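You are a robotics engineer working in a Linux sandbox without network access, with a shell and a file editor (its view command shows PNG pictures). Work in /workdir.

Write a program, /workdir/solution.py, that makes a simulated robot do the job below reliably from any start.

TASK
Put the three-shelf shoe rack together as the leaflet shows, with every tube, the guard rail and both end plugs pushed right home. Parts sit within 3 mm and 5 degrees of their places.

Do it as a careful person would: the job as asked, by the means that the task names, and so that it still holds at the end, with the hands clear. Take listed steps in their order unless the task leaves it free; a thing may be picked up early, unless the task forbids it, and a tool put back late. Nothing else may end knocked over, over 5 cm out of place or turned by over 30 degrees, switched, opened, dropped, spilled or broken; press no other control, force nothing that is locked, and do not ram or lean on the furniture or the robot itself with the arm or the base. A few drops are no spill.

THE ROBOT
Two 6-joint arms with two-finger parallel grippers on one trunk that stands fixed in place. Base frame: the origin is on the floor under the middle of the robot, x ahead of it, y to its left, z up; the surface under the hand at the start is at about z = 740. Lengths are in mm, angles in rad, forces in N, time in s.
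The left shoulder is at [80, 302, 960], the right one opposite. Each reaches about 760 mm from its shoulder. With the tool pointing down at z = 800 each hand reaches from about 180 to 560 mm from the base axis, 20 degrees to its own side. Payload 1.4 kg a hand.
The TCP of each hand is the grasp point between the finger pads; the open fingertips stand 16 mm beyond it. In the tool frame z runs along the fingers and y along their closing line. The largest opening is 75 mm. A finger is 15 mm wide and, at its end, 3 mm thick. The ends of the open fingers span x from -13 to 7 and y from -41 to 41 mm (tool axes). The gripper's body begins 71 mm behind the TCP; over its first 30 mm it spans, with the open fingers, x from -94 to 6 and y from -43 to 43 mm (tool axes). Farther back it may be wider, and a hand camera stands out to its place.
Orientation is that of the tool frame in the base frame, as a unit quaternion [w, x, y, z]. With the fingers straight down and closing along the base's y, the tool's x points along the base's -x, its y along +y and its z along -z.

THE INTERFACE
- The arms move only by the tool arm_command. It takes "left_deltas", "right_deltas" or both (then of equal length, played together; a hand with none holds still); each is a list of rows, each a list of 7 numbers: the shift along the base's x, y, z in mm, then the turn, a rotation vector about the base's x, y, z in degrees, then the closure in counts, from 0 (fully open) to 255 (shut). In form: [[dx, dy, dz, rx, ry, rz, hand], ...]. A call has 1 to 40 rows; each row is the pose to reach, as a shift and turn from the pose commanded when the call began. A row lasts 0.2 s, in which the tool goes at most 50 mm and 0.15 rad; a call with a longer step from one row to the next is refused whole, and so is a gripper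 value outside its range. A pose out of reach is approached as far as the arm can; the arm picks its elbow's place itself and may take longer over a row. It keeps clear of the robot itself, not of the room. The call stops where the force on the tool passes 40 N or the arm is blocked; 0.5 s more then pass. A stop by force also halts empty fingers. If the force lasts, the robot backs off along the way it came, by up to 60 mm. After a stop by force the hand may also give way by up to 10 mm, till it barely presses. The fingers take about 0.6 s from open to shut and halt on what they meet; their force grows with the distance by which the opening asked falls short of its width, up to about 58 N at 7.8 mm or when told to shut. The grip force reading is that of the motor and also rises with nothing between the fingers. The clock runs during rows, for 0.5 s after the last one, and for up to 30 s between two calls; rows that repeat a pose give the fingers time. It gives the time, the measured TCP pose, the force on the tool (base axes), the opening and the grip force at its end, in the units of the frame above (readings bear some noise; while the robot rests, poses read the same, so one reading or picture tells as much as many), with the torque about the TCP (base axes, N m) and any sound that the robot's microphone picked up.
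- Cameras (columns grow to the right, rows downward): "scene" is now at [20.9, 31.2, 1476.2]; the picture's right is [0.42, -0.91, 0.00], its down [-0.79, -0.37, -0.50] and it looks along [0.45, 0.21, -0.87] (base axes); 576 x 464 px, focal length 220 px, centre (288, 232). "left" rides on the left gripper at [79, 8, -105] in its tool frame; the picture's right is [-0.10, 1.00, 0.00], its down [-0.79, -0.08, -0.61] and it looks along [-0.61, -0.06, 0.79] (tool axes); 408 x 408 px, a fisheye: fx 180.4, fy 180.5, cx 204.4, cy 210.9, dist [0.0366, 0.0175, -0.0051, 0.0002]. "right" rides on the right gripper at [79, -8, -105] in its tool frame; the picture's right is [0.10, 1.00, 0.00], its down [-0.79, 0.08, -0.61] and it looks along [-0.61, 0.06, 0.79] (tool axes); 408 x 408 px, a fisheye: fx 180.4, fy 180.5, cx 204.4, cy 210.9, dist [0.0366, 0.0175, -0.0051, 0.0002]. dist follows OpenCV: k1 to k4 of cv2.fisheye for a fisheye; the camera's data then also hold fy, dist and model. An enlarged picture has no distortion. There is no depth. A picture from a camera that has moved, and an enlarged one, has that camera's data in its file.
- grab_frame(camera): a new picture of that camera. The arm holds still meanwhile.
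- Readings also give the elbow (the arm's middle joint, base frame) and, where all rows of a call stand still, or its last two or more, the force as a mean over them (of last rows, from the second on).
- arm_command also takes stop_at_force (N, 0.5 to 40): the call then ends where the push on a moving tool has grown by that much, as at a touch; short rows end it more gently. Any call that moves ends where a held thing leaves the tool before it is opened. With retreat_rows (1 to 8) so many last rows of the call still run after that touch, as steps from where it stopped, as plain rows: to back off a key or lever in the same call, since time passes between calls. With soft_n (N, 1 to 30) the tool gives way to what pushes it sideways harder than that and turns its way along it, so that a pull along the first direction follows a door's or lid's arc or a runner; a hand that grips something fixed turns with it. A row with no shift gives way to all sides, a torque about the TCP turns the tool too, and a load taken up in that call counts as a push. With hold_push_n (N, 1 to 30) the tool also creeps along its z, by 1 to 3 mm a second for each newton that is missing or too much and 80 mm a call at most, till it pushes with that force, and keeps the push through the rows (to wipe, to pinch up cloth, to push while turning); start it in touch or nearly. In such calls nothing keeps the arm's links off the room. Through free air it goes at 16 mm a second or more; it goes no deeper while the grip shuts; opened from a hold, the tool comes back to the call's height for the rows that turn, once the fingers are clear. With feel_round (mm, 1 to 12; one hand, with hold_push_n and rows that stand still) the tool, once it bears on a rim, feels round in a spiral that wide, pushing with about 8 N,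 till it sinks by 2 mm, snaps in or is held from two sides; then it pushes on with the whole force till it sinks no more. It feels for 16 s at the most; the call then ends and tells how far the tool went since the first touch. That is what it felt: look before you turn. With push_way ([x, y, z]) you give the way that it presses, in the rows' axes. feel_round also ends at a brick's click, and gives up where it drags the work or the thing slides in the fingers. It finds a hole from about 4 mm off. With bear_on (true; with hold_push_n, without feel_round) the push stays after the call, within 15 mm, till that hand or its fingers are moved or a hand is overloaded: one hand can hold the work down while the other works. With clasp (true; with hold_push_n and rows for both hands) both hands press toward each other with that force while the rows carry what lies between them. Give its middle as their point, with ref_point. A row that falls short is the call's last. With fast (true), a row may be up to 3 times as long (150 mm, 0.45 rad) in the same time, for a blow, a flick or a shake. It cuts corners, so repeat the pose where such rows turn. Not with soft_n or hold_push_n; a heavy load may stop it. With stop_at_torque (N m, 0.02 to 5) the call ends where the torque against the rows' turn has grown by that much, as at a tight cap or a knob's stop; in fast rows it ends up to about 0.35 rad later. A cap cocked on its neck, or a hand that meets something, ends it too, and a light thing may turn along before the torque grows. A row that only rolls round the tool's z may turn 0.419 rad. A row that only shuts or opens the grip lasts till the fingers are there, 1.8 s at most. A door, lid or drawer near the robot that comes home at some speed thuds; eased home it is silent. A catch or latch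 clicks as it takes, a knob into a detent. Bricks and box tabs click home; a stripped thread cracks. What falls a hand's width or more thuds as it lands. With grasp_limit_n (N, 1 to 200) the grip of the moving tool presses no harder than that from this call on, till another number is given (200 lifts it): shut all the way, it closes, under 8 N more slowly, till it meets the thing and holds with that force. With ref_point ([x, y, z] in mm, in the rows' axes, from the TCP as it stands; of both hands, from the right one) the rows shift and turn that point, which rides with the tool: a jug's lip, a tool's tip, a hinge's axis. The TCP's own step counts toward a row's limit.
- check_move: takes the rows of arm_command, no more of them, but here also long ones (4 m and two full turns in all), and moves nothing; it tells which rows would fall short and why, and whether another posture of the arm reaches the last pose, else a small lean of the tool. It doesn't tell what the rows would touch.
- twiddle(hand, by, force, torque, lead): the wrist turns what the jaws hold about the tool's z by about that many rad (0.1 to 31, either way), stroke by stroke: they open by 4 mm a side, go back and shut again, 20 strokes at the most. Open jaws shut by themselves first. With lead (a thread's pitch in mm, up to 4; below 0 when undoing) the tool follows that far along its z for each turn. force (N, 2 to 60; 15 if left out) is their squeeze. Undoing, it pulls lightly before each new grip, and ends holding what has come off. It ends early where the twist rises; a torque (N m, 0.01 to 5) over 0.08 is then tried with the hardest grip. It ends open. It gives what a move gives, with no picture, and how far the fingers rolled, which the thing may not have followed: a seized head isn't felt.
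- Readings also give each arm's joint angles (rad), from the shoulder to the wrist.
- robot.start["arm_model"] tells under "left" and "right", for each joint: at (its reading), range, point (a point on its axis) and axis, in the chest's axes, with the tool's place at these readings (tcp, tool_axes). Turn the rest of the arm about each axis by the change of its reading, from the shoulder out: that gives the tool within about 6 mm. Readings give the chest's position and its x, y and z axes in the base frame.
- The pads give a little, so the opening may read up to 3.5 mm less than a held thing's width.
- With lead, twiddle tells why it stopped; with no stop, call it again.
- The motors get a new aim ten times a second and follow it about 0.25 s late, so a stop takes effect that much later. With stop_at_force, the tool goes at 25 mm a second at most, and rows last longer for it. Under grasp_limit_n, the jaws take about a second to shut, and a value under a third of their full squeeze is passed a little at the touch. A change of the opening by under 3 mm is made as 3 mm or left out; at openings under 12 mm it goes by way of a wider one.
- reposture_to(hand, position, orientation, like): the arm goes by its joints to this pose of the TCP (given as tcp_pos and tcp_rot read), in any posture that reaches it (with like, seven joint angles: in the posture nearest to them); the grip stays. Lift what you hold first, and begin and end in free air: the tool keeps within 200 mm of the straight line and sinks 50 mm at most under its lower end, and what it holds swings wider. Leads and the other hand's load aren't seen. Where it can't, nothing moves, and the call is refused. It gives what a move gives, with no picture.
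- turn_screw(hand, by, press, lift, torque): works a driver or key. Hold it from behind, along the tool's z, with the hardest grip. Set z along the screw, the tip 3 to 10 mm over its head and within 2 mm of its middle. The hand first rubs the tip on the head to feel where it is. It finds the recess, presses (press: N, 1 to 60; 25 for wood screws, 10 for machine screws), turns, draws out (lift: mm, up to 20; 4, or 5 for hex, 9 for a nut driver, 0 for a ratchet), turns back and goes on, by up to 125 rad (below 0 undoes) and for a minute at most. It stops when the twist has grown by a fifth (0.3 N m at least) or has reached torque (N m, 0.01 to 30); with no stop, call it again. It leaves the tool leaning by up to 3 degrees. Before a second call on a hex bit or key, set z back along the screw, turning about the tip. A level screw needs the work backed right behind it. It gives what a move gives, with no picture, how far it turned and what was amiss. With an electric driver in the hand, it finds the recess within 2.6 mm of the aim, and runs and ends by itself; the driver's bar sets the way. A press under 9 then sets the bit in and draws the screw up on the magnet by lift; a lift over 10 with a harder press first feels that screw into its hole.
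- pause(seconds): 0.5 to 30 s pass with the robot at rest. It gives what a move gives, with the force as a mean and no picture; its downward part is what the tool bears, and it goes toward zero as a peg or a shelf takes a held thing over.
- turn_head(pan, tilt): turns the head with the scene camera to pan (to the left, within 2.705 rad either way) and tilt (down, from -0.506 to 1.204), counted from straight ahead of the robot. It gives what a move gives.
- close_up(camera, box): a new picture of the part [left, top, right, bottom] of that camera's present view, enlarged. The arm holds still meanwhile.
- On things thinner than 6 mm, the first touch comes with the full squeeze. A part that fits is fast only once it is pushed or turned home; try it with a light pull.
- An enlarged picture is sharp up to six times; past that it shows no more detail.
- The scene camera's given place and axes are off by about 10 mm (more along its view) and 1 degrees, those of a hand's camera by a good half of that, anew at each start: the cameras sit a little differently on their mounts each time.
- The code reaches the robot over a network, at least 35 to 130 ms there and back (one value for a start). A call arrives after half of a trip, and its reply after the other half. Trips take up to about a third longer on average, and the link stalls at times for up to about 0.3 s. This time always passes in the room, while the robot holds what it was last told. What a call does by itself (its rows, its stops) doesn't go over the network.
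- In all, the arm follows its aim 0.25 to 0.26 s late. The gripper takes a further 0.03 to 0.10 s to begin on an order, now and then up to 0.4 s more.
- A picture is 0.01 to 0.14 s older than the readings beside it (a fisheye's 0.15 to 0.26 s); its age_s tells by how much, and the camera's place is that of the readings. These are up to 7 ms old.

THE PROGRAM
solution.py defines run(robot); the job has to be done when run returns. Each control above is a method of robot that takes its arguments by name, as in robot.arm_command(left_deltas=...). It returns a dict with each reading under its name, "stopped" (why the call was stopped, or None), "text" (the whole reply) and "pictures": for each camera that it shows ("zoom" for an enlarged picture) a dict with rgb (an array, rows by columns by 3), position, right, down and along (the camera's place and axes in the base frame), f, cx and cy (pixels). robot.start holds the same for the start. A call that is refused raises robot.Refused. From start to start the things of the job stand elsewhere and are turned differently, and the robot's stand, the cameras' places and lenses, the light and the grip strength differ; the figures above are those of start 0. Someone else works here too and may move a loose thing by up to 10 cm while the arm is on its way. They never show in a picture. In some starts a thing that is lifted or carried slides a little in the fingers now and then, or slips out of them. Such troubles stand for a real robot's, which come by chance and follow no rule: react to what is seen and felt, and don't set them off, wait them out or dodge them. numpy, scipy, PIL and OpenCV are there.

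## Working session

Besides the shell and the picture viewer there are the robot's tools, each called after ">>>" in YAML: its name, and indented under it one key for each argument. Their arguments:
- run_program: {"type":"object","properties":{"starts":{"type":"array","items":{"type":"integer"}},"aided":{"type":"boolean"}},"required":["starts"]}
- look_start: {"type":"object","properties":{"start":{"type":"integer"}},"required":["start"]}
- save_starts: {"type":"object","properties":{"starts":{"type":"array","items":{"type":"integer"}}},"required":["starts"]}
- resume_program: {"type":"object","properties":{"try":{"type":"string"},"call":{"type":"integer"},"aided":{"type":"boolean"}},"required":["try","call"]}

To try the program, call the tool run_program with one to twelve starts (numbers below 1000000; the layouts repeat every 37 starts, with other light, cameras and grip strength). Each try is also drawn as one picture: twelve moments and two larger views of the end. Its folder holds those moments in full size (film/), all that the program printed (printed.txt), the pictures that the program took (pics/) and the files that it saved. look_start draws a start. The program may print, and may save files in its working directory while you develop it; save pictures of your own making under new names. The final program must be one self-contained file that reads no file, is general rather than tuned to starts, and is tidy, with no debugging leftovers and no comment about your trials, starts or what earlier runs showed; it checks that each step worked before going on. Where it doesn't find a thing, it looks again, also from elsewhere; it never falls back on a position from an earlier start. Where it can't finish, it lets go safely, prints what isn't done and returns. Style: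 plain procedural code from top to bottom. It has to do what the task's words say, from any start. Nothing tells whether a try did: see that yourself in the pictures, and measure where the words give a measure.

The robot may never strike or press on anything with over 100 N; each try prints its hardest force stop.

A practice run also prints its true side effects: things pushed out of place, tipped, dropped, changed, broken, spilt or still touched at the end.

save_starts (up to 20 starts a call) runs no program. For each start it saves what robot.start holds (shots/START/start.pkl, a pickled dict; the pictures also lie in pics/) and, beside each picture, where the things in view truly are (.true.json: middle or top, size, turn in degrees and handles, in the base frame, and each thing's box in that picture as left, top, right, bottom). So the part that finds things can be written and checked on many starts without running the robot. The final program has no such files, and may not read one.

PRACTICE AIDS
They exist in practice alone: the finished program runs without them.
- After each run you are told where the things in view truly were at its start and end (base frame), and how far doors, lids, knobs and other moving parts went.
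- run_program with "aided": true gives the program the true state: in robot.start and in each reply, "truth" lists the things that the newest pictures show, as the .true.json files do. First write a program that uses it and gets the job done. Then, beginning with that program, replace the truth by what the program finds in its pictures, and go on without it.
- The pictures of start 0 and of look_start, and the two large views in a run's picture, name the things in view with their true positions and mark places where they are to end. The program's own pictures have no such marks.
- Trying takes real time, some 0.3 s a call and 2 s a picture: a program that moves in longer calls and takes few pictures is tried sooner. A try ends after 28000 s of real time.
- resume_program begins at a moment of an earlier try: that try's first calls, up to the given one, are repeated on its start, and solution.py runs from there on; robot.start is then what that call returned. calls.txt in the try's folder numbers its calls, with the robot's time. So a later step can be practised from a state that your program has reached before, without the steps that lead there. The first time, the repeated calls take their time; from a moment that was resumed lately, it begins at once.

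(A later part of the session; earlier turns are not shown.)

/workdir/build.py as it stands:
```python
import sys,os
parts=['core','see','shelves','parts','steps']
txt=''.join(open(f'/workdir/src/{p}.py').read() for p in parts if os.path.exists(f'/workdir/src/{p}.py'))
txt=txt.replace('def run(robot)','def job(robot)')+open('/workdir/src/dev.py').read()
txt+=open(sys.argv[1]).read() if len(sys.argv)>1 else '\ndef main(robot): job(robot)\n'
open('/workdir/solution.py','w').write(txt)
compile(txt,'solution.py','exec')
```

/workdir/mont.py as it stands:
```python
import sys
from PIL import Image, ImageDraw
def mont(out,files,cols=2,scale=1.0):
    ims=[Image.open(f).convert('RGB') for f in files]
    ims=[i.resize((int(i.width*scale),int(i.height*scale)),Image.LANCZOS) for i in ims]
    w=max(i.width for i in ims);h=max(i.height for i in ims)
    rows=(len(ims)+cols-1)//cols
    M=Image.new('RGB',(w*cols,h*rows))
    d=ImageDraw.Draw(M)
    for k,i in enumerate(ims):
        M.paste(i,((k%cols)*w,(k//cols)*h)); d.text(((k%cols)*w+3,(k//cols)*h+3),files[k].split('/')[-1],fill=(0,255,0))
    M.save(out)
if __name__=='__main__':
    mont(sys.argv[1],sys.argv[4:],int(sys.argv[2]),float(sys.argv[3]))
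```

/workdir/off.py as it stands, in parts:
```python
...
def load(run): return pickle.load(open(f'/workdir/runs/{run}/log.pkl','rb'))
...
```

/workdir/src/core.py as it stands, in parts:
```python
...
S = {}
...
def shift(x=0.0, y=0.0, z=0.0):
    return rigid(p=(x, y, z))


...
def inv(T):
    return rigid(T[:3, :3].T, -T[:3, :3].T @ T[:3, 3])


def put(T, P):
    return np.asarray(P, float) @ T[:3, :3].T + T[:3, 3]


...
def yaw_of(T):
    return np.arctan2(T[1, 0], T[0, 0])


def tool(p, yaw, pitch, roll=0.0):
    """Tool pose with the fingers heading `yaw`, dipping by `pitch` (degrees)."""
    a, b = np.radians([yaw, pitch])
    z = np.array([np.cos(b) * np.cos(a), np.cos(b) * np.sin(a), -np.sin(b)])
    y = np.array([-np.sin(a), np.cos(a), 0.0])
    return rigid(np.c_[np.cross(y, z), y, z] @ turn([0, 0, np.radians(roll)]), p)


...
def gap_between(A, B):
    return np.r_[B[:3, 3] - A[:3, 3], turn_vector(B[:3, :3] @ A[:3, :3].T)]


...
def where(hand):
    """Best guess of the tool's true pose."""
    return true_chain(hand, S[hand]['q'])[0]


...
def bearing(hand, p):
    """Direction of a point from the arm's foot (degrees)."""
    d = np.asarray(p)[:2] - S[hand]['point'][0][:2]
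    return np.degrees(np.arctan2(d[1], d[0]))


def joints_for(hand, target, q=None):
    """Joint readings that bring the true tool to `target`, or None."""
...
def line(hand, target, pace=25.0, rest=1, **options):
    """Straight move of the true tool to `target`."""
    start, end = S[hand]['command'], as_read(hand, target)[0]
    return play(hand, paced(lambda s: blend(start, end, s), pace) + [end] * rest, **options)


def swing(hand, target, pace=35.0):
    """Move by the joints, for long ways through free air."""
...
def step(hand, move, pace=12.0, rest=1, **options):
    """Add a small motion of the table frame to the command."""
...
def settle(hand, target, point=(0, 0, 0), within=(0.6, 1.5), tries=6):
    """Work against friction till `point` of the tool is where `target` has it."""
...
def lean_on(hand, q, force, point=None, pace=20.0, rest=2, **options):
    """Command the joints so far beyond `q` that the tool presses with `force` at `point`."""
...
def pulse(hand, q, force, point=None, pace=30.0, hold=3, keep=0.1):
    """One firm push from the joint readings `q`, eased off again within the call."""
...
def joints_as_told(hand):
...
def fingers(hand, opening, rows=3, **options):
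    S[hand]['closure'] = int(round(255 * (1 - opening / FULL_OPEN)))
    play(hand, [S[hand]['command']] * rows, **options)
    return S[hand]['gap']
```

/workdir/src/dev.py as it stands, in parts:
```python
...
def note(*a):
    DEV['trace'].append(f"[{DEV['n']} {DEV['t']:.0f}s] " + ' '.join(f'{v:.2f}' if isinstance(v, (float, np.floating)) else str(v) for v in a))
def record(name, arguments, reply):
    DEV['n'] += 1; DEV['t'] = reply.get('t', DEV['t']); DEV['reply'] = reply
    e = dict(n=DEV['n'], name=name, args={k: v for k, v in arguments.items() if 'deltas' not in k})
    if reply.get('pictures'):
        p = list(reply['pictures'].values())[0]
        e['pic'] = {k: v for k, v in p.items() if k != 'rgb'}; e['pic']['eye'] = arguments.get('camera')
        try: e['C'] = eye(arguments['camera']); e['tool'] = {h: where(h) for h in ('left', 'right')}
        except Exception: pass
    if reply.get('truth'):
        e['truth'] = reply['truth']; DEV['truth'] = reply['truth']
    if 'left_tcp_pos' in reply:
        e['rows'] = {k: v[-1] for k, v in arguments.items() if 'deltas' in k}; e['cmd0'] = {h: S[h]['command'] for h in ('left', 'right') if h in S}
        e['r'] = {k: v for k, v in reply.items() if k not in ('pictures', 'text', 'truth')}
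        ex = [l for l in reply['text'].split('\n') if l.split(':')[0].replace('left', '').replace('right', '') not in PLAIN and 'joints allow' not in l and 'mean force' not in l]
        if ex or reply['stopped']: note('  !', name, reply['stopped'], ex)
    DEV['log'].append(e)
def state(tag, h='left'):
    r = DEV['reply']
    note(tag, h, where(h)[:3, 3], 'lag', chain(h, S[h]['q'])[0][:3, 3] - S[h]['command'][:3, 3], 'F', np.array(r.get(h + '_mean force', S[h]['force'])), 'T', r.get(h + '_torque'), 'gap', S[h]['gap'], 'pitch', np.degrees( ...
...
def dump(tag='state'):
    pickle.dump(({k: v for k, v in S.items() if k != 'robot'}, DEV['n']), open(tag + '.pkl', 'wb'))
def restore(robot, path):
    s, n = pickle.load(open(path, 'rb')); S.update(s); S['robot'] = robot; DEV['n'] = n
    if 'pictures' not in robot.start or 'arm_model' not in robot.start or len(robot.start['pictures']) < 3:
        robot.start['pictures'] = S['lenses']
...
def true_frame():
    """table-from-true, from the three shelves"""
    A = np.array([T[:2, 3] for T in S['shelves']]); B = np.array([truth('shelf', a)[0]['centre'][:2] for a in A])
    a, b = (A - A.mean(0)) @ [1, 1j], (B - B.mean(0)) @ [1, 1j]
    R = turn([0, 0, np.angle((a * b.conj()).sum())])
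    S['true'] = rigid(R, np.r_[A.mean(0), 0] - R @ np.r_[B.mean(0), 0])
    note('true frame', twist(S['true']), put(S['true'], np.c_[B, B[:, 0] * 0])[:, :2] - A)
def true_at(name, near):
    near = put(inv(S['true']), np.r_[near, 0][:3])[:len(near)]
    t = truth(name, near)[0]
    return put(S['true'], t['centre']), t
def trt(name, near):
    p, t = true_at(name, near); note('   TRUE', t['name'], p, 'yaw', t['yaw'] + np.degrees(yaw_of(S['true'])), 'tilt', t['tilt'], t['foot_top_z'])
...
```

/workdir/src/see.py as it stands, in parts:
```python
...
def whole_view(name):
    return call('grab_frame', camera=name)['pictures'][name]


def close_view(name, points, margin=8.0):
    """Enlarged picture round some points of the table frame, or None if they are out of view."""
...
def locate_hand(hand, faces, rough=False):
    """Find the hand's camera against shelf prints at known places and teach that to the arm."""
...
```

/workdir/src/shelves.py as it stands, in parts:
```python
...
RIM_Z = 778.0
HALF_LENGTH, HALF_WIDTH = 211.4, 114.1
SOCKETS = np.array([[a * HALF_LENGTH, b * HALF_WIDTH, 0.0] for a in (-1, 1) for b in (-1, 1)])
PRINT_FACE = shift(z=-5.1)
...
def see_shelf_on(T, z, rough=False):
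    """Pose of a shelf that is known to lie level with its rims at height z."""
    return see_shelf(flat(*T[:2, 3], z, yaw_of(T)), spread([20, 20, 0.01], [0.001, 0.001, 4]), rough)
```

>>> resume_program:
  try: "011_start1"
  call: 112
  aided: true

```text
start 1: the program ran to its end; ended at 148 s after 23 calls; force stops 0; side effects: rack tube is still touched; picture: runs/016_start1/film.png
truly, at the start (base frame, mm): printed rack shelf middle [595.0, 340.0, 759.0], turned -90.0 degrees; printed rack shelf middle [500.0, 750.0, 759.0], turned 0.0 degrees; printed rack shelf middle [500.0, -70.0, 759.0], turned 0.0 degrees; upright rack tube middle [359.0, 294.0, 833.0], turned -90.0 degrees; upright rack tube middle [359.0, 243.0, 833.0], turned -90.0 degrees; upright rack tube middle [359.0, 191.0, 833.0], turned -90.0 degrees; upright rack tube middle [359.0, 138.0, 833.0], turned -90.0 degrees; upright rack tube middle [415.0, 294.0, 833.0], turned -90.0 degrees; upright rack tube middle [415.0, 242.0, 833.0], turned -90.0 degrees; upright rack tube middle [415.0, 191.0, 833.0], turned -90.0 degrees; upright rack tube middle [415.0, 138.0, 833.0], turned -90.0 degrees; stiff rack panel middle [309.0, 465.0, 812.0], turned -90.0 degrees; stiff rack panel middle [346.0, 465.0, 812.0], turned -90.0 degrees; stiff rack panel middle [383.0, 465.0, 812.0], turned -90.0 degrees; stiff rack panel middle [420.0, 465.0, 812.0], turned -90.0 degrees; rack end plug middle [309.0, 260.0, 766.0], turned -90.0 degrees
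truly, at the end (base frame, mm): printed rack shelf middle [596.0, 338.0, 759.0], turned -90.0 degrees; printed rack shelf middle [500.0, 750.0, 759.0], turned 0.0 degrees; printed rack shelf middle [500.0, -70.0, 759.0], turned 0.0 degrees; upright rack tube middle [712.0, 127.0, 877.0], turned -104.0 degrees; upright rack tube middle [359.0, 243.0, 833.0], turned -90.0 degrees; upright rack tube middle [359.0, 191.0, 833.0], turned -90.0 degrees; upright rack tube middle [359.0, 138.0, 833.0], turned -90.0 degrees; upright rack tube middle [415.0, 294.0, 833.0], turned -90.0 degrees; upright rack tube middle [415.0, 242.0, 833.0], turned -90.0 degrees; upright rack tube middle [415.0, 191.0, 833.0], turned -90.0 degrees; upright rack tube middle [415.0, 138.0, 833.0], turned -90.0 degrees; stiff rack panel middle [309.0, 465.0, 812.0], turned -90.0 degrees; stiff rack panel middle [346.0, 465.0, 812.0], turned -90.0 degrees; stiff rack panel middle [383.0, 465.0, 812.0], turned -90.0 degrees; stiff rack panel middle [420.0, 465.0, 812.0], turned -90.0 degrees; rack end plug middle [309.0, 260.0, 766.0], turned -90.0 degrees
```

```bash
cd /workdir && cat runs/016_start1/trace.txt | head -70; cd runs/016_start1/pics; python3 /workdir/mont.py /workdir/tmp/a.png 6 0.6 $(ls *.png | grep -v '^000' | tail -11)
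```

```text
[113 129s] let go unpressed left [702.87 141.86 908.28] lag [-0.81  1.95  3.35] F [-0.7   0.01  0.2 ] T [0.01, 0.03, 0.0] gap 29.60 pitch 29.81
[114 129s]    TRUE upright rack tube [703.12 140.78 842.  ] yaw -103.07 tilt 0 [760.0, 925.0]
[114 129s]    TRUE printed rack shelf [585.7  350.91 759.  ] yaw -89.07 tilt 0 [740.0, 778.0]
[116 130s] held left [703.12 141.62 908.58] lag [-0.57  1.7   3.66] F [0.03 0.08 0.39] T [0.04, 0.06, -0.03] gap 8.60 pitch 29.70
[117 130s]    TRUE upright rack tube [703.12 140.78 842.  ] yaw -103.07 tilt 0 [760.0, 925.0]
[117 130s]    TRUE printed rack shelf [585.7  350.91 759.  ] yaw -89.07 tilt 0 [740.0, 778.0]
[118 131s] pulled 8 left [702.11 142.35 911.79] lag [-0.54  1.34 -6.4 ] F [ 6.7 -2.6 -0.8] T [0.01, 0.0, 0.01] gap 8.60 pitch 30.23
[119 131s]    TRUE upright rack tube [701.12 140.75 844.  ] yaw -103.07 tilt 1 [762.0, 927.0]
[119 131s]    TRUE printed rack shelf [583.69 351.88 759.  ] yaw -89.07 tilt 0 [740.0, 778.0]
[122 140s] pressed left [702.36 141.85 908.13] lag [ 3.67 -0.44 11.91] F [-1.42  0.49  1.15] T [0.03, 0.05, -0.01] gap 8.60 pitch 29.80
[123 140s]    TRUE upright rack tube [702.12 140.77 842.  ] yaw -103.07 tilt 0 [760.0, 925.0]
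[123 140s]    TRUE printed rack shelf [584.7  350.89 759.  ] yaw -89.07 tilt 0 [740.0, 778.0]
[124 141s] let go left [700.52 142.28 904.11] lag [1.82 0.01 7.88] F [-0.97  0.3   0.2 ] T [0.01, -0.03, -0.01] gap 29.60 pitch 30.51
[125 141s]    TRUE upright rack tube [701.12 140.75 842.  ] yaw -103.07 tilt 0 [760.0, 925.0]
[125 141s]    TRUE printed rack shelf [584.7  350.89 759.  ] yaw -89.07 tilt 0 [740.0, 778.0]
[128 143s] held left [701.99 142.72 907.87] lag [-0.91  0.72 -2.33] F [ 0.62 -0.05 -0.45] T [-0.05, 0.0, 0.03] gap 8.60 pitch 30.08
[129 143s]    TRUE upright rack tube [701.11 141.75 842.  ] yaw -103.07 tilt 0 [760.0, 925.0]
[129 143s]    TRUE printed rack shelf [584.7  350.89 759.  ] yaw -89.07 tilt 0 [740.0, 778.0]
[130 145s] pulled 10 left [703.58 142.39 918.49] lag [ -3.19   1.88 -12.94] F [-3.17  1.23 -1.7 ] T [0.01, 0.02, 0.04] gap 8.60 pitch 29.98
[131 145s]    TRUE upright rack tube [703.12 140.78 853.  ] yaw -103.07 tilt 0 [770.0, 935.0]
[131 145s]    TRUE printed rack shelf [585.72 349.91 759.  ] yaw -89.07 tilt 0 [740.0, 778.0]
[132 146s] pulled 20 left [704.51 142.03 932.79] lag [-2.28  1.02 -8.66] F [ 0.71 -0.56 -0.79] T [0.01, 0.01, 0.01] gap 8.60 pitch 29.02
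[133 146s]    TRUE upright rack tube [705.12 140.82 867.  ] yaw -103.07 tilt 1 [785.0, 950.0]
[133 146s]    TRUE printed rack shelf [586.72 349.93 759.  ] yaw -89.07 tilt 0 [740.0, 778.0]
[134 147s] pulled 30 left [705.01 141.88 942.35] lag [-1.66  0.81 -9.1 ] F [-3.05  0.74 -1.68] T [-0.03, -0.02, -0.01] gap 8.60 pitch 28.93
[135 147s]    TRUE upright rack tube [706.12 140.83 877.  ] yaw -103.07 tilt 1 [794.0, 960.0]
[135 147s]    TRUE printed rack shelf [586.72 349.93 759.  ] yaw -89.07 tilt 0 [740.0, 778.0]
```

View /workdir/tmp/a.png

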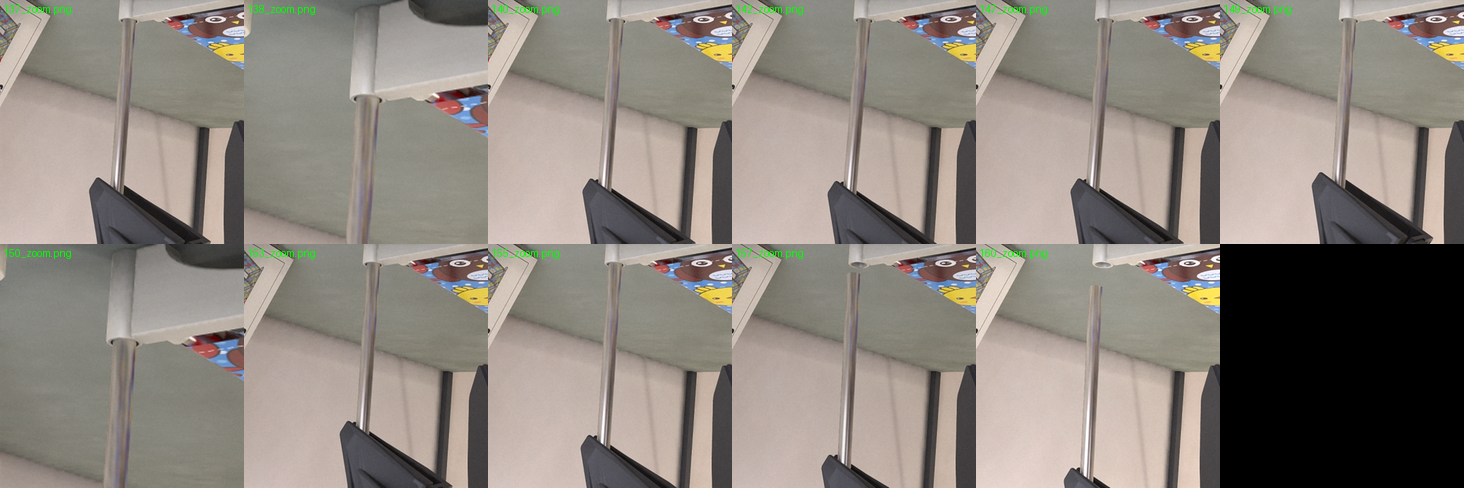

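```bash
cd /workdir && cat > e9.py <<'E'
def main(robot):
    restore(robot, '/workdir/runs/009_start1/ready.pkl')
    whole_view('scene'); true_frame()
    R, M, L = S['shelves']; faces = [M @ PRINT_FACE, L @ PRINT_FACE]
    p, t = true_at('tube', [350, 300])
    h = 'left'; pitch = 65
    G = tool([p[0], p[1], 902], bearing(h, p), pitch)
    fingers(h, 36)
    swing(h, shift(z=70) @ G); locate_hand(h, faces)
    line(h, shift(z=40) @ G); settle(h, shift(z=40) @ G); close_view(h, [[p[0], p[1], 916]], 15)
    line(h, G, 10); note(settle(h, G)); note('gap', fingers(h, 0)); state('shut')
    tip = put(inv(where(h)), [p[0], p[1], 751]); S['tip'] = tip
    step(h, shift(z=45), 8); line(h, shift(z=150) @ G); state('high')
    k = 0
    s = put(M, SOCKETS[k]); note(s)
    P = tool([s[0], s[1], 778 + 151 + 8], bearing(h, s), pitch)
    line(h, tool([430, 420, 1030], 18, 62)); line(h, shift(z=50) @ P); locate_hand(h, faces)
    for dy in (0, 1, 2, 3, 4, 5, -1, -2, -3, -4, -5, 0):
        M = see_shelf_on(M, RIM_Z); s = put(M, SOCKETS[k]); faces[0] = M @ PRINT_FACE
        Q = shift(*(s + [0, 0, 7] + dy * P[:3, 1] - put(P, tip))) @ P
        line(h, Q); locate_hand(h, faces); e = settle(h, Q, tip, (0.3, 1.5))
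        close_view(h, [s, s + [0, 0, 10]], 12)
        q = joints_for(h, shift(z=-16) @ Q, S[h]['q']); q = q + joints_as_told(h) - S[h]['q']
        lean_on(h, q, np.array([0, 0, -0.5]), pace=4); state(f'dy {dy}'); note('   tip', put(where(h), tip) - s, 'e', e)
        line(h, shift(z=5) @ Q, 8)
    dump('above'); 
    q0 = joints_for(h, shift(z=-25) @ Q, S[h]['q'])
    line(h, Q); settle(h, Q, tip, (0.3, 1.5)); lean_on(h, q0, np.array([0, 0, -1.0]), pace=4); state('in'); note('   tip', put(where(h), tip) - s)
    for f in (15, 25, 31, 36):
        r = lean_on(h, q0, np.array([0, 0, -f]), rest=4); state(f'press {f}'); note('   tip', put(where(h), tip) - s)
        close_view('scene', [s, s + [0, 0, 150]], 15); trt('tube', s + [0, 0, 100])
        if r['stopped']: break
    lean_on(h, q0, np.array([0, 0, -1.0])); line(h, Q, 6); state('out'); close_view('scene', [s, s + [0, 0, 150]], 15); trt('tube', s + [0, 0, 100]); trt('shelf', M[:3, 3])
E
python3 build.py e9.py
```

```text
(no output)
```

>>> resume_program:
  try: "009_start1"
  call: 58
  aided: true

```text
start 1: the program ran to its end; ended at 266 s after 185 calls; force stops 0; side effects: rack tube is still touched; picture: runs/017_start1/film.png
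truly, at the start (base frame, mm): printed rack shelf middle [595.0, 340.0, 759.0], turned -90.0 degrees; printed rack shelf middle [500.0, 750.0, 759.0], turned 0.0 degrees; printed rack shelf middle [500.0, -70.0, 759.0], turned 0.0 degrees; upright rack tube middle [359.0, 294.0, 833.0], turned -90.0 degrees; upright rack tube middle [359.0, 243.0, 833.0], turned -90.0 degrees; upright rack tube middle [359.0, 191.0, 833.0], turned -90.0 degrees; upright rack tube middle [359.0, 138.0, 833.0], turned -90.0 degrees; upright rack tube middle [415.0, 294.0, 833.0], turned -90.0 degrees; upright rack tube middle [415.0, 242.0, 833.0], turned -90.0 degrees; upright rack tube middle [415.0, 191.0, 833.0], turned -90.0 degrees; upright rack tube middle [415.0, 138.0, 833.0], turned -90.0 degrees; stiff rack panel middle [309.0, 465.0, 812.0], turned -90.0 degrees; stiff rack panel middle [346.0, 465.0, 812.0], turned -90.0 degrees; stiff rack panel middle [383.0, 465.0, 812.0], turned -90.0 degrees; stiff rack panel middle [420.0, 465.0, 812.0], turned -90.0 degrees; rack end plug middle [309.0, 260.0, 766.0], turned -90.0 degrees
truly, at the end (base frame, mm): printed rack shelf middle [584.0, 334.0, 765.0], turned -87.0 degrees; printed rack shelf middle [500.0, 750.0, 759.0], turned 0.0 degrees; printed rack shelf middle [500.0, -70.0, 759.0], turned 0.0 degrees; upright rack tube middle [464.0, 543.0, 853.0], turned -57.0 degrees; upright rack tube middle [359.0, 243.0, 833.0], turned -90.0 degrees; upright rack tube middle [359.0, 191.0, 833.0], turned -90.0 degrees; upright rack tube middle [359.0, 138.0, 833.0], turned -90.0 degrees; upright rack tube middle [415.0, 294.0, 833.0], turned -90.0 degrees; upright rack tube middle [415.0, 242.0, 833.0], turned -90.0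 degrees; upright rack tube middle [415.0, 191.0, 833.0], turned -90.0 degrees; upright rack tube middle [415.0, 138.0, 833.0], turned -90.0 degrees; stiff rack panel middle [309.0, 465.0, 812.0], turned -90.0 degrees; stiff rack panel middle [346.0, 465.0, 812.0], turned -90.0 degrees; stiff rack panel middle [383.0, 465.0, 812.0], turned -90.0 degrees; stiff rack panel middle [420.0, 465.0, 812.0], turned -90.0 degrees; bent guard rail middle [271.0, 340.0, 792.0], turned -90.0 degrees
```

```bash
cd /workdir && grep -v 'locate\|see_shelf' runs/017_start1/trace.txt | cut -c1-150| head -70; grep see_shelf runs/017_start1/trace.txt | cut -c1-80
```

```text
[59 0s] true frame [-3.73  2.32  0.    0.    0.    0.02] [[ 0.03  0.27]
 [-0.03 -0.13]
 [ 0.   -0.15]]
[67 90s] [-0.1  -0.3  -1.36]
[68 91s] gap 8.60
[68 91s] shut left [350.67 302.55 903.  ] lag [0.22 0.77 1.07] F [0.64 0.04 0.67] T [0.03, 0.05, -0.01] gap 8.60 pitch 64.84
[70 96s] high left [ 349.65  302.36 1051.32] lag [-0.82  0.49 -0.65] F [-0.5 -0.1 -1.8] T [-0.03, 0.01, 0.0] gap 8.60 pitch 64.78
[70 96s] [468.25 561.58 778.  ]
[86 112s] dy 0 left [469.52 562.63 919.89] lag [-0.72  1.59  1.57] F [0.45 0.91 0.48] T [0.01, 0.03, 0.01] gap 8.60 pitch 65.03
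[86 112s]    tip [  1.18  -0.21 -10.11] e [ 1.   -0.27  0.34]
[98 124s] dy 1 left [467.7  562.81 922.47] lag [ 1.29 -0.03  0.32] F [2.24 0.87 0.99] T [-0.02, 0.02, -0.01] gap 8.60 pitch 64.87
[98 124s]    tip [ 0.33  1.11 -7.53] e [ 0.15 -0.12  0.06]
[111 136s] dy 2 left [465.75 563.05 921.58] lag [ 0.58 -0.27 -1.5 ] F [2.97 1.75 0.91] T [0.01, -0.02, 0.0] gap 8.60 pitch 64.90
[111 136s]    tip [ 0.29  0.9  -8.42] e [0.53 0.34 0.84]
[124 148s] dy 3 left [463.47 564.16 919.83] lag [ 1.77 -1.47 -0.8 ] F [2.06 1.22 0.77] T [-0.06, -0.01, -0.03] gap 8.60 pitch 64.81
[124 148s]    tip [ -0.52   2.41 -10.17] e [-0.34 -0.46 -1.13]
[137 160s] dy 4 left [460.16 566.24 928.48] lag [ 0.14 -0.36  6.47] F [3.25 2.2  5.97] T [-0.12, 0.2, 0.01] gap 8.60 pitch 64.34
[137 160s]    tip [-0.16  5.14 -1.52] e [ 0.76 -0.02 -0.65]
[150 173s] dy 5 left [458.89 566.97 929.08] lag [ 1.06 -0.07  8.75] F [2.29 1.02 5.62] T [-0.12, 0.15, -0.02] gap 8.60 pitch 64.84
[150 173s]    tip [-2.53  5.06 -0.92] e [ 0.48 -0.2  -0.04]
[163 185s] dy -1 left [463.1  561.15 922.67] lag [1.01 1.11 0.93] F [1.56 0.88 0.43] T [0.01, 0.03, -0.03] gap 8.60 pitch 64.84
[163 185s]    tip [ 1.23 -0.04 -7.33] e [0.08 0.65 0.78]
[176 197s] dy -2 left [462.14 559.52 923.83] lag [0.54 1.43 1.33] F [0.97 0.88 1.33] T [-0.01, 0.02, -0.02] gap 8.60 pitch 64.85
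[176 197s]    tip [ 1.33 -1.27 -6.17] e [-0.06  0.7  -0.36]
[185 206s] dy -3 left [463.08 558.45 922.47] lag [0.23 3.03 4.18] F [0.56 0.56 1.12] T [0.04, 0.03, 0.03] gap 8.60 pitch 64.82
[185 206s]    tip [ 1.96 -0.87 -7.53] e [-0.16  0.12 -0.28]
[198 218s] dy -4 left [462.85 554.92 928.59] lag [0.05 0.91 6.28] F [2.38 1.64 4.62] T [-0.08, 0.13, -0.01] gap 8.60 pitch 64.90
[198 218s]    tip [ 2.53 -3.93 -1.41] e [0.48 0.64 1.42]
[211 230s] dy -5 left [462.53 554.32 928.96] lag [-0.04 -0.05  7.97] F [-1.64 -1.04  2.32] T [-0.04, 0.1, -0.01] gap 8.60 pitch 64.77
[211 230s]    tip [ 2.68 -4.64 -1.04] e [-0.41 -0.33 -1.36]
[224 243s] dy 0 left [460.9  557.96 921.34] lag [ 0.71  2.08 -0.99] F [2.86 1.57 0.75] T [0.01, -0.01, -0.02] gap 8.60 pitch 64.84
[224 243s]    tip [ 0.77 -0.98 -8.66] e [ 1.   -0.24  2.73]
[232 254s] in left [459.39 558.71 914.31] lag [1.41 0.81 6.62] F [3.25 1.22 3.18] T [-0.02, 0.11, 0.01] gap 8.60 pitch 65.38
[232 254s]    tip [ -1.91  -1.05 -15.68]
[233 257s] press 15 left [458.16 557.56 908.62] lag [36.31 22.53 54.35] F [-1.06 -0.85 13.32] T [0.08, -0.08, 0.02] gap 8.60 pitch 65.90
[233 257s]    tip [ -4.16  -3.17 -21.34]
[234 257s]    TRUE upright rack tube [459.34 557.89 842.  ] yaw -57.07 tilt 2 [760.0, 925.0]
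[235 259s] press 25 left [455.33 555.6  904.14] lag [62.85 38.11 80.88] F [-0.87 -0.19 22.52] T [0.09, -0.12, 0.01] gap 8.60 pitch 66.89
[235 259s]    tip [ -9.12  -6.66 -25.75]
[236 259s]    TRUE upright rack tube [459.34 557.89 842.  ] yaw -57.07 tilt 2 [759.0, 925.0]
[237 261s] press 31 left [454.2  554.72 898.71] lag [79.77 49.   91.1 ] F [ 0.85  0.58 27.41] T [0.07, -0.21, 0.03] gap 8.60 pitch 67.62
[237 261s]    tip [-11.85  -8.61 -31.1 ]
[238 261s]    TRUE upright rack tube [459.34 557.89 842.  ] yaw -57.07 tilt 2 [759.0, 925.0]
[239 263s]   ! arm_command stopped in row 5 (left hand): the arm was blocked; the commanded pose is now the measured one ['stops so far: 1', 'stopped 
[239 263s] press 36 left [463.59 561.25 911.51] lag [0. 0. 0.] F [-0.79  0.43 31.09] T [0.06, -0.06, 0.03] gap 8.60 pitch 64.23
[239 263s]    tip [  4.95   2.99 -18.48]
[240 263s]    TRUE upright rack tube [465.29 560.99 843.  ] yaw -57.07 tilt 1 [760.0, 926.0]
[241 264s]   ! arm_command None ['stops so far: 1']
[242 266s]   ! arm_command None ['stops so far: 1']
[242 266s] out left [453.27 554.84 922.1 ] lag [ -7.09  -4.76 -14.85] F [-0.3 -0.3 -0.9] T [0.16, -0.14, 0.0] gap 8.60 pitch 67.81
[243 266s]    TRUE upright rack tube [451.42 552.76 853.  ] yaw -56.07 tilt 5 [770.0, 936.0]
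[243 266s]    TRUE printed rack shelf [574.79 345.73 765.  ] yaw -86.07 tilt 3 [740.0, 789.0]
[75 101s] see_shelf 105 [585.73 352.04 778.     0.     0.   -89.1 ]
[88 114s] see_shelf 106 [585.35 351.71 778.    -0.     0.   -88.97]
[100 126s] see_shelf 89 [584.56 351.68 778.     0.     0.   -88.78]
[113 138s] see_shelf 89 [583.67 352.06 778.     0.     0.   -88.63]
[126 150s] see_shelf 84 [581.87 353.09 778.    -0.     0.   -88.33]
[139 162s] see_shelf 91 [581.86 353.1  778.     0.     0.   -88.34]
[152 175s] see_shelf 91 [581.86 353.09 778.     0.     0.   -88.34]
[165 187s] see_shelf 91 [581.72 352.32 778.     0.     0.   -88.2 ]
[178 199s] see_shelf 90 [581.82 351.74 778.     0.     0.   -88.14]
[187 208s] see_shelf 92 [581.81 350.74 778.     0.     0.   -88.01]
[200 220s] see_shelf 89 [581.83 350.74 778.    -0.     0.   -88.  ]
[213 232s] see_shelf 90 [581.85 350.75 778.    -0.     0.   -88.01]
```

```bash
cd /workdir && python3 -c "
import pickle; print(pickle.load(open('runs/017_start1/above.pkl','rb'))[1])"; cat > e9.py <<'E'
def main(robot):
    restore(robot, '/workdir/runs/017_start1/above.pkl')
    R, M, L = S['shelves']; M = see_shelf_on(M, RIM_Z, True); faces = [M @ PRINT_FACE, L @ PRINT_FACE]
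    h = 'left'; tip = S['tip']; s = put(M, SOCKETS[0])
    P = tool([s[0], s[1], 778 + 151 + 8], bearing(h, s), 65); Q = shift(*(s + [0, 0, 7] - put(P, tip))) @ P
    q0 = joints_for(h, shift(z=-25) @ Q, S[h]['q'])
    line(h, Q); settle(h, Q, tip, (0.3, 1.5)); lean_on(h, q0, np.array([0, 0, -1.0]), pace=4); state('in'); G = where(h)
    pulse(h, q0, np.array([0, 0, -38.0]), keep=0.02, hold=3, pace=35); state('pulsed')
    fingers(h, 30); close_view('scene', [s, s + [0, 0, 150]], 15); trt('tube', s + [0, 0, 100]); 
    p = true_at('tube', s + [0, 0, 100])[0]; G = tool([p[0], p[1], 905], bearing(h, s), 65); line(h, G); settle(h, G); fingers(h, 0); state('held')
    G = where(h); line(h, shift(z=14) @ G, 5); state('out'); close_view('scene', [s, s + [0, 0, 150]], 15); trt('tube', s + [0, 0, 100]); trt('shelf', M[:3, 3])
    line(h, G, 5); fingers(h, 36); line(h, shift(z=60) @ G); trt('tube', s + [0, 0, 100])
    # shelf L by its near bar
    L = see_shelf_on(L, RIM_Z); b = put(L, [-HALF_LENGTH, 0, -7])
    G = tool(b, np.degrees(yaw_of(L)) + 90, 40)
    swing(h, shift(z=190) @ G); locate_hand(h, [L @ PRINT_FACE]); line(h, shift(z=50) @ G); locate_hand(h, [L @ PRINT_FACE]); dump('overL'); whole_view(h); whole_view('scene')
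    close_view(h, put(L, [[-HALF_LENGTH, 0, -7], [-HALF_LENGTH, 114, 0], [-HALF_LENGTH + 60, 114, 0]]), 20)
    close_view('scene', put(L, [[-HALF_LENGTH, -114, -37], [-HALF_LENGTH, 114, 0]]), 20)
E
python3 build.py e9.py
```

```text
225
```

>>> resume_program:
  try: "017_start1"
  call: 225
  aided: true

```text
start 1: the program ran to its end; ended at 278 s after 28 calls; force stops 0; side effects: none; picture: runs/018_start1/film.png
truly, at the start (base frame, mm): printed rack shelf middle [595.0, 340.0, 759.0], turned -90.0 degrees; printed rack shelf middle [500.0, 750.0, 759.0], turned 0.0 degrees; printed rack shelf middle [500.0, -70.0, 759.0], turned 0.0 degrees; upright rack tube middle [359.0, 294.0, 833.0], turned -90.0 degrees; upright rack tube middle [359.0, 243.0, 833.0], turned -90.0 degrees; upright rack tube middle [359.0, 191.0, 833.0], turned -90.0 degrees; upright rack tube middle [359.0, 138.0, 833.0], turned -90.0 degrees; upright rack tube middle [415.0, 294.0, 833.0], turned -90.0 degrees; upright rack tube middle [415.0, 242.0, 833.0], turned -90.0 degrees; upright rack tube middle [415.0, 191.0, 833.0], turned -90.0 degrees; upright rack tube middle [415.0, 138.0, 833.0], turned -90.0 degrees; stiff rack panel middle [309.0, 465.0, 812.0], turned -90.0 degrees; stiff rack panel middle [346.0, 465.0, 812.0], turned -90.0 degrees; stiff rack panel middle [383.0, 465.0, 812.0], turned -90.0 degrees; stiff rack panel middle [420.0, 465.0, 812.0], turned -90.0 degrees; rack end plug middle [309.0, 260.0, 766.0], turned -90.0 degrees
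truly, at the end (base frame, mm): printed rack shelf middle [588.0, 334.0, 759.0], turned -87.0 degrees; printed rack shelf middle [500.0, 750.0, 759.0], turned 0.0 degrees; printed rack shelf middle [500.0, -70.0, 759.0], turned 0.0 degrees; upright rack tube middle [464.0, 540.0, 842.0], turned -58.0 degrees; upright rack tube middle [359.0, 243.0, 833.0], turned -90.0 degrees; upright rack tube middle [359.0, 191.0, 833.0], turned -90.0 degrees; upright rack tube middle [359.0, 138.0, 833.0], turned -90.0 degrees; upright rack tube middle [415.0, 294.0, 833.0], turned -90.0 degrees; upright rack tube middle [415.0, 242.0, 833.0], turned -90.0 degrees; upright rack tube middle [415.0, 191.0, 833.0], turned -90.0 degrees; upright rack tube middle [415.0, 138.0, 833.0], turned -90.0 degrees; stiff rack panel middle [309.0, 465.0, 812.0], turned -90.0 degrees; stiff rack panel middle [346.0, 465.0, 812.0], turned -90.0 degrees; stiff rack panel middle [383.0, 465.0, 812.0], turned -90.0 degrees; stiff rack panel middle [420.0, 465.0, 812.0], turned -90.0 degrees; bent guard rail middle [271.0, 340.0, 792.0], turned -90.0 degrees
```

```bash
cd /workdir && grep -v 'see_shelf' runs/018_start1/trace.txt | cut -c1-150| head -70;  cd runs/018_start1/pics; python3 /workdir/mont.py /workdir/tmp/a.png 2 1 $(ls *.png | grep -v '^000' | tail -4)
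```

```text
[230 252s] in left [457.61 557.26 914.45] lag [2.16 0.93 6.72] F [2.   1.25 2.07] T [-0.01, 0.02, 0.02] gap 8.60 pitch 65.05
[231 254s]   ! arm_command stopped in row 11 (left hand): the arm was blocked; the commanded pose is now the measured one ['stops so far: 1', 'stopped
[231 254s] pulsed left [461.06 559.37 911.2 ] lag [0. 0. 0.] F [-0.2 -0.3  0. ] T [0.08, -0.1, -0.04] gap 8.60 pitch 64.29
[232 256s]   ! arm_command None ['stops so far: 1']
[233 256s]    TRUE upright rack tube [461.35 556.92 842.  ] yaw -57.07 tilt 0 [760.0, 925.0]
[234 257s]   ! arm_command None ['stops so far: 1']
[235 258s]   ! arm_command None ['stops so far: 1']
[236 259s]   ! arm_command None ['stops so far: 1']
[237 260s]   ! arm_command None ['stops so far: 1']
[238 261s]   ! arm_command None ['stops so far: 1']
[239 262s]   ! arm_command None ['stops so far: 1']
[239 262s] held left [460.98 556.83 904.31] lag [ -9.74  -6.1  -17.28] F [ 1.53  1.18 -0.02] T [-0.02, -0.02, -0.03] gap 8.60 pitch 65.04
[240 265s]   ! arm_command None ['stops so far: 1']
[240 265s] out left [455.14 552.86 906.56] lag [ -6.24  -3.5  -11.72] F [-0.9 -0.2 -0.3] T [0.09, -0.08, -0.02] gap 8.60 pitch 67.54
[241 265s]    TRUE upright rack tube [453.45 550.79 845.  ] yaw -57.07 tilt 2 [762.0, 928.0]
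[241 265s]    TRUE printed rack shelf [578.79 345.8  760.  ] yaw -86.07 tilt 1 [740.0, 781.0]
[242 267s]   ! arm_command None ['stops so far: 1']
[243 268s]   ! arm_command None ['stops so far: 1']
[244 270s]   ! arm_command None ['stops so far: 1']
[244 270s]    TRUE upright rack tube [451.47 549.76 842.  ] yaw -57.07 tilt 0 [760.0, 925.0]
[246 274s]   ! arm_command None ['stops so far: 1']
[247 274s] locate left 1 74 [-0.59  0.44 -0.46 -0.15 -0.1   0.03]
[248 277s]   ! arm_command None ['stops so far: 1']
[249 277s] locate left 1 35 [ 0.2   0.01 -0.35 -0.31 -0.02 -0.13]
```

View /workdir/tmp/a.png

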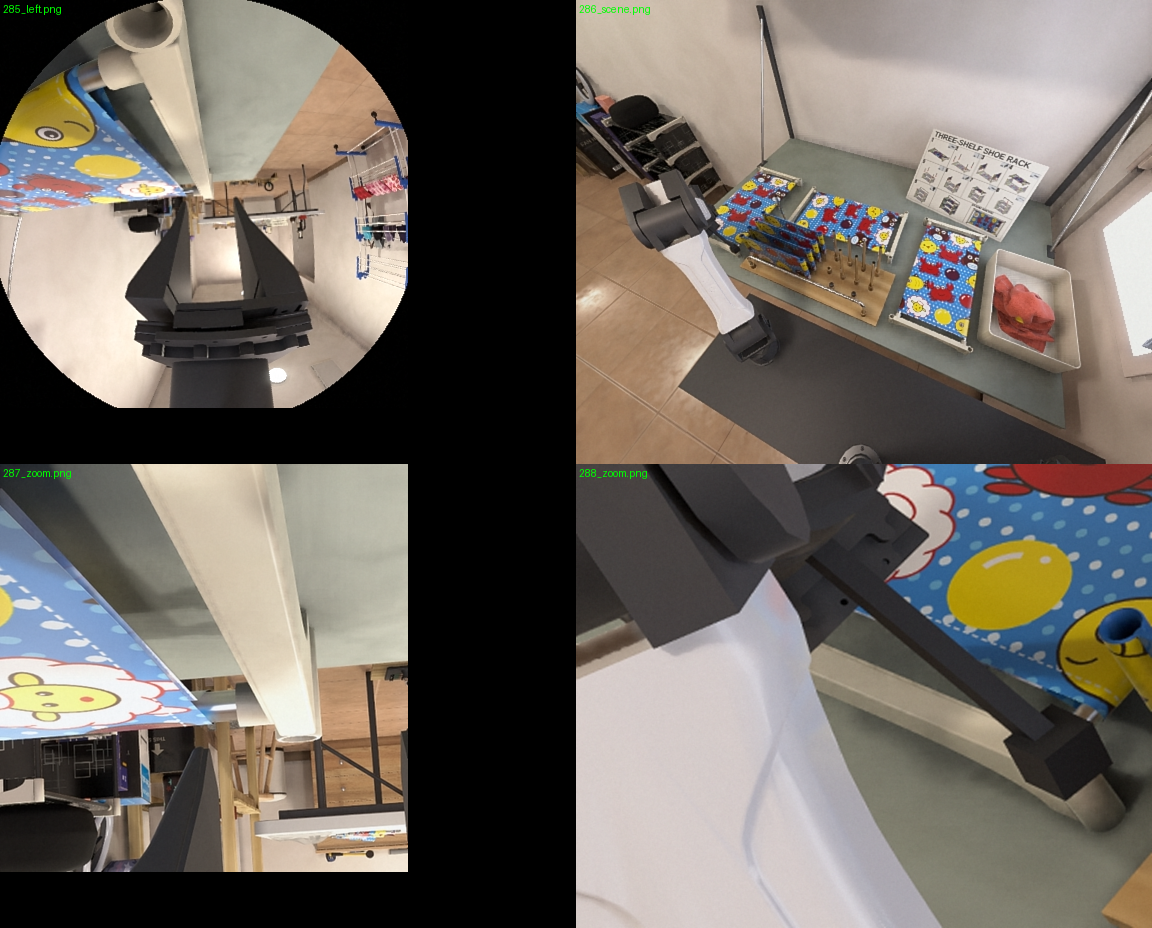

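```bash
cd /workdir && sed -i "s/ and 'mean force' not in l\]/ and 'mean force' not in l and 'stops so far' not in l]/" src/dev.py && cat > e9.py <<'E'
def main(robot):
    restore(robot, '/workdir/runs/017_start1/above.pkl')
    R, M, L = S['shelves']; M = see_shelf_on(M, RIM_Z, True); faces = [M @ PRINT_FACE, L @ PRINT_FACE]
    h = 'left'; tip = S['tip']; s = put(M, SOCKETS[0])
    P = tool([s[0], s[1], 778 + 151 + 8], bearing(h, s), 65); Q = shift(*(s + [0, 0, 7] - put(P, tip))) @ P
    q0 = joints_for(h, shift(z=-25) @ Q, S[h]['q'])
    line(h, Q); settle(h, Q, tip, (0.3, 1.5)); lean_on(h, q0, np.array([0, 0, -1.0]), pace=4); state('in'); G = where(h)
    lean_on(h, q0, np.array([0, 0, -31.0]), rest=8); state('pressed'); lean_on(h, q0, np.array([0, 0, -1.0]))
    fingers(h, 30); close_view('scene', [s, s + [0, 0, 150]], 15); trt('tube', s + [0, 0, 100]); 
    p = true_at('tube', s + [0, 0, 100])[0]; G = tool([p[0], p[1], 905], bearing(h, s), 65); line(h, G); settle(h, G); fingers(h, 0); state('held')
    G = where(h)
    for z in (6, 14):
        lean_on(h, joints_for(h, shift(z=z) @ G, S[h]['q']), np.array([0, 0, 1.0])); state('out'); close_view('scene', [s, s + [0, 0, 150]], 15); trt('tube', s + [0, 0, 100]); trt('shelf', M[:3, 3])
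    line(h, G, 5); fingers(h, 36); line(h, shift(z=60) @ G); trt('tube', s + [0, 0, 100])
    # shelf L by its near bar
    L = see_shelf_on(L, RIM_Z); b = put(L, [-HALF_LENGTH, -25, -7])
    G = tool(b, np.degrees(yaw_of(L)) + 90, 40); fingers(h, 30)
    swing(h, shift(z=190) @ G); locate_hand(h, [L @ PRINT_FACE]); line(h, shift(z=40) @ G); locate_hand(h, [L @ PRINT_FACE]); dump('overL')
    settle(h, shift(z=30) @ G); line(h, G, 6); note(settle(h, G)); state('at bar'); whole_view(h); note(fingers(h, 0)); state('shut'); whole_view(h); trt('shelf', L[:3, 3])
    G = where(h); q = S[h]['q']
    for z in (20, 50, 100, 150):
        line(h, shift(z=z) @ G, 8, rest=3); state(f'lift {z}'); whole_view('scene'); trt('shelf', L[:3, 3]); note(np.degrees(gap_between(G, where(h))[3:]))
    whole_view(h)
E
python3 build.py e9.py
```

```text
(no output)
```

>>> resume_program:
  try: "017_start1"
  call: 225
  aided: true

```text
start 1: the program ran to its end; ended at 306 s after 48 calls; force stops 0; side effects: rack shelf is still touched; picture: runs/019_start1/film.png
truly, at the start (base frame, mm): printed rack shelf middle [595.0, 340.0, 759.0], turned -90.0 degrees; printed rack shelf middle [500.0, 750.0, 759.0], turned 0.0 degrees; printed rack shelf middle [500.0, -70.0, 759.0], turned 0.0 degrees; upright rack tube middle [359.0, 294.0, 833.0], turned -90.0 degrees; upright rack tube middle [359.0, 243.0, 833.0], turned -90.0 degrees; upright rack tube middle [359.0, 191.0, 833.0], turned -90.0 degrees; upright rack tube middle [359.0, 138.0, 833.0], turned -90.0 degrees; upright rack tube middle [415.0, 294.0, 833.0], turned -90.0 degrees; upright rack tube middle [415.0, 242.0, 833.0], turned -90.0 degrees; upright rack tube middle [415.0, 191.0,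 833.0], turned -90.0 degrees; upright rack tube middle [415.0, 138.0, 833.0], turned -90.0 degrees; stiff rack panel middle [309.0, 465.0, 812.0], turned -90.0 degrees; stiff rack panel middle [346.0, 465.0, 812.0], turned -90.0 degrees; stiff rack panel middle [383.0, 465.0, 812.0], turned -90.0 degrees; stiff rack panel middle [420.0, 465.0, 812.0], turned -90.0 degrees; rack end plug middle [309.0, 260.0, 766.0], turned -90.0 degrees
truly, at the end (base frame, mm): printed rack shelf middle [590.0, 337.0, 759.0], turned -89.0 degrees; printed rack shelf middle [491.0, 739.0, 878.0], turned 0.0 degrees; printed rack shelf middle [500.0, -70.0, 759.0], turned 0.0 degrees; upright rack tube middle [471.0, 546.0, 842.0], turned -58.0 degrees; upright rack tube middle [359.0, 243.0, 833.0], turned -90.0 degrees; upright rack tube middle [359.0, 191.0, 833.0], turned -90.0 degrees; upright rack tube middle [359.0, 138.0, 833.0], turned -90.0 degrees; upright rack tube middle [415.0, 294.0, 833.0], turned -90.0 degrees; upright rack tube middle [415.0, 242.0, 833.0], turned -90.0 degrees; upright rack tube middle [415.0, 191.0, 833.0], turned -90.0 degrees; upright rack tube middle [415.0, 138.0, 833.0], turned -90.0 degrees; stiff rack panel middle [309.0, 465.0, 812.0], turned -90.0 degrees; stiff rack panel middle [346.0, 465.0, 812.0], turned -90.0 degrees; stiff rack panel middle [383.0, 465.0, 812.0], turned -90.0 degrees; stiff rack panel middle [420.0, 465.0, 812.0], turned -90.0 degrees; bent guard rail middle [271.0, 340.0, 792.0], turned -90.0 degrees
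```

```bash
cd /workdir && grep -v 'see_shelf' runs/019_start1/trace.txt | cut -c1-150| head -70;  cd runs/019_start1/pics; python3 /workdir/mont.py /workdir/tmp/a.png 3 0.8 $(ls *.png | grep -v '^000' | tail -7 | sed -n '1,3p;5,7p')
```

```text
[232 254s] in left [457.77 557.23 914.39] lag [2.33 0.9  6.66] F [1.59 1.18 2.61] T [-0.04, 0.03, 0.01] gap 8.60 pitch 65.04
[233 258s] pressed left [453.49 553.51 898.43] lag [81.4  49.6  89.78] F [-0.69 -0.35 26.28] T [0.09, -0.22, -0.02] gap 8.60 pitch 67.48
[236 262s]    TRUE upright rack tube [457.38 554.86 842.  ] yaw -57.07 tilt 0 [760.0, 925.0]
[244 271s] held left [456.84 555.1  904.76] lag [-1.09 -0.35 -2.74] F [ 0.44  0.23 -0.32] T [-0.01, -0.07, 0.01] gap 8.60 pitch 65.13
[245 272s] out left [457.72 555.73 910.74] lag [-1.42 -0.81 -4.24] F [ 1.59  0.33 -0.68] T [0.01, -0.01, 0.01] gap 8.60 pitch 64.85
[246 272s]    TRUE upright rack tube [458.37 555.87 848.  ] yaw -57.07 tilt 0 [766.0, 931.0]
[246 272s]    TRUE printed rack shelf [580.74 348.83 759.  ] yaw -88.07 tilt 0 [740.0, 778.0]
[247 273s] out left [457.75 555.9  916.73] lag [-0.85 -1.42 -6.25] F [ 0.08 -0.3  -1.4 ] T [0.02, -0.04, 0.01] gap 8.60 pitch 64.89
[248 273s]    TRUE upright rack tube [459.37 555.89 855.  ] yaw -57.07 tilt 0 [772.0, 937.0]
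[248 273s]    TRUE printed rack shelf [581.74 348.84 759.  ] yaw -88.07 tilt 0 [740.0, 778.0]
[251 279s]    TRUE upright rack tube [458.37 555.87 842.  ] yaw -57.07 tilt 0 [760.0, 925.0]
[255 284s] locate left 1 75 [-0.14  0.35 -0.74 -0.15 -0.05  0.1 ]
[257 287s] locate left 1 45 [-0.23 -0.12 -0.24 -0.39  0.04 -0.15]
[261 292s] [ 0.07 -0.    0.39]
[261 292s] at bar left [273.14 732.47 770.61] lag [0.68 0.6  2.89] F [0.3 0.  0.9] T [-0.03, 0.0, 0.01] gap 29.60 pitch 39.75
[263 294s] 12.00
[263 294s] shut left [272.97 732.7  770.79] lag [0.52 0.83 3.07] F [-0.5  -0.8   0.57] T [0.13, 0.12, 0.01] gap 12.00 pitch 39.84
[264 294s]    TRUE printed rack shelf [485.06 760.33 759.  ] yaw 0.93 tilt 0 [740.0, 778.0]
[265 296s] lift 20 left [269.07 728.2  781.79] lag [-3.07 -4.78 -8.89] F [ 0.27  0.47 -2.49] T [0.08, 0.05, 0.02] gap 12.00 pitch 41.05
[266 296s]    TRUE printed rack shelf [481.14 755.27 765.  ] yaw 0.93 tilt 2 [740.0, 791.0]
[266 296s] [-1.23  1.02 -0.01]
[267 299s] lift 50 left [264.28 722.59 804.92] lag [ -8.7   -9.81 -15.81] F [ 0.44  0.48 -2.64] T [0.0, 0.26, 0.07] gap 12.00 pitch 42.51
[268 299s]    TRUE printed rack shelf [475.27 747.17 780.  ] yaw 0.93 tilt 4 [744.0, 817.0]
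[268 299s] [-2.76  2.81 -0.34]
[269 302s] lift 100 left [264.76 723.35 854.5 ] lag [ -8.54  -8.92 -16.25] F [-0.03  0.15 -2.8 ] T [-0.02, 0.24, -0.01] gap 12.00 pitch 42.57
[270 302s]    TRUE printed rack shelf [475.26 748.17 829.  ] yaw 0.93 tilt 4 [793.0, 866.0]
[270 302s] [-2.83  2.93 -0.42]
[271 305s] lift 150 left [265.6  724.09 904.04] lag [ -7.68  -8.22 -16.73] F [-0.33 -0.36 -2.69] T [0.0, 0.26, -0.01] gap 12.00 pitch 42.61
[272 305s]    TRUE printed rack shelf [475.24 749.17 878.  ] yaw 0.93 tilt 4 [841.0, 916.0]
[272 305s] [-2.87  3.   -0.45]
```

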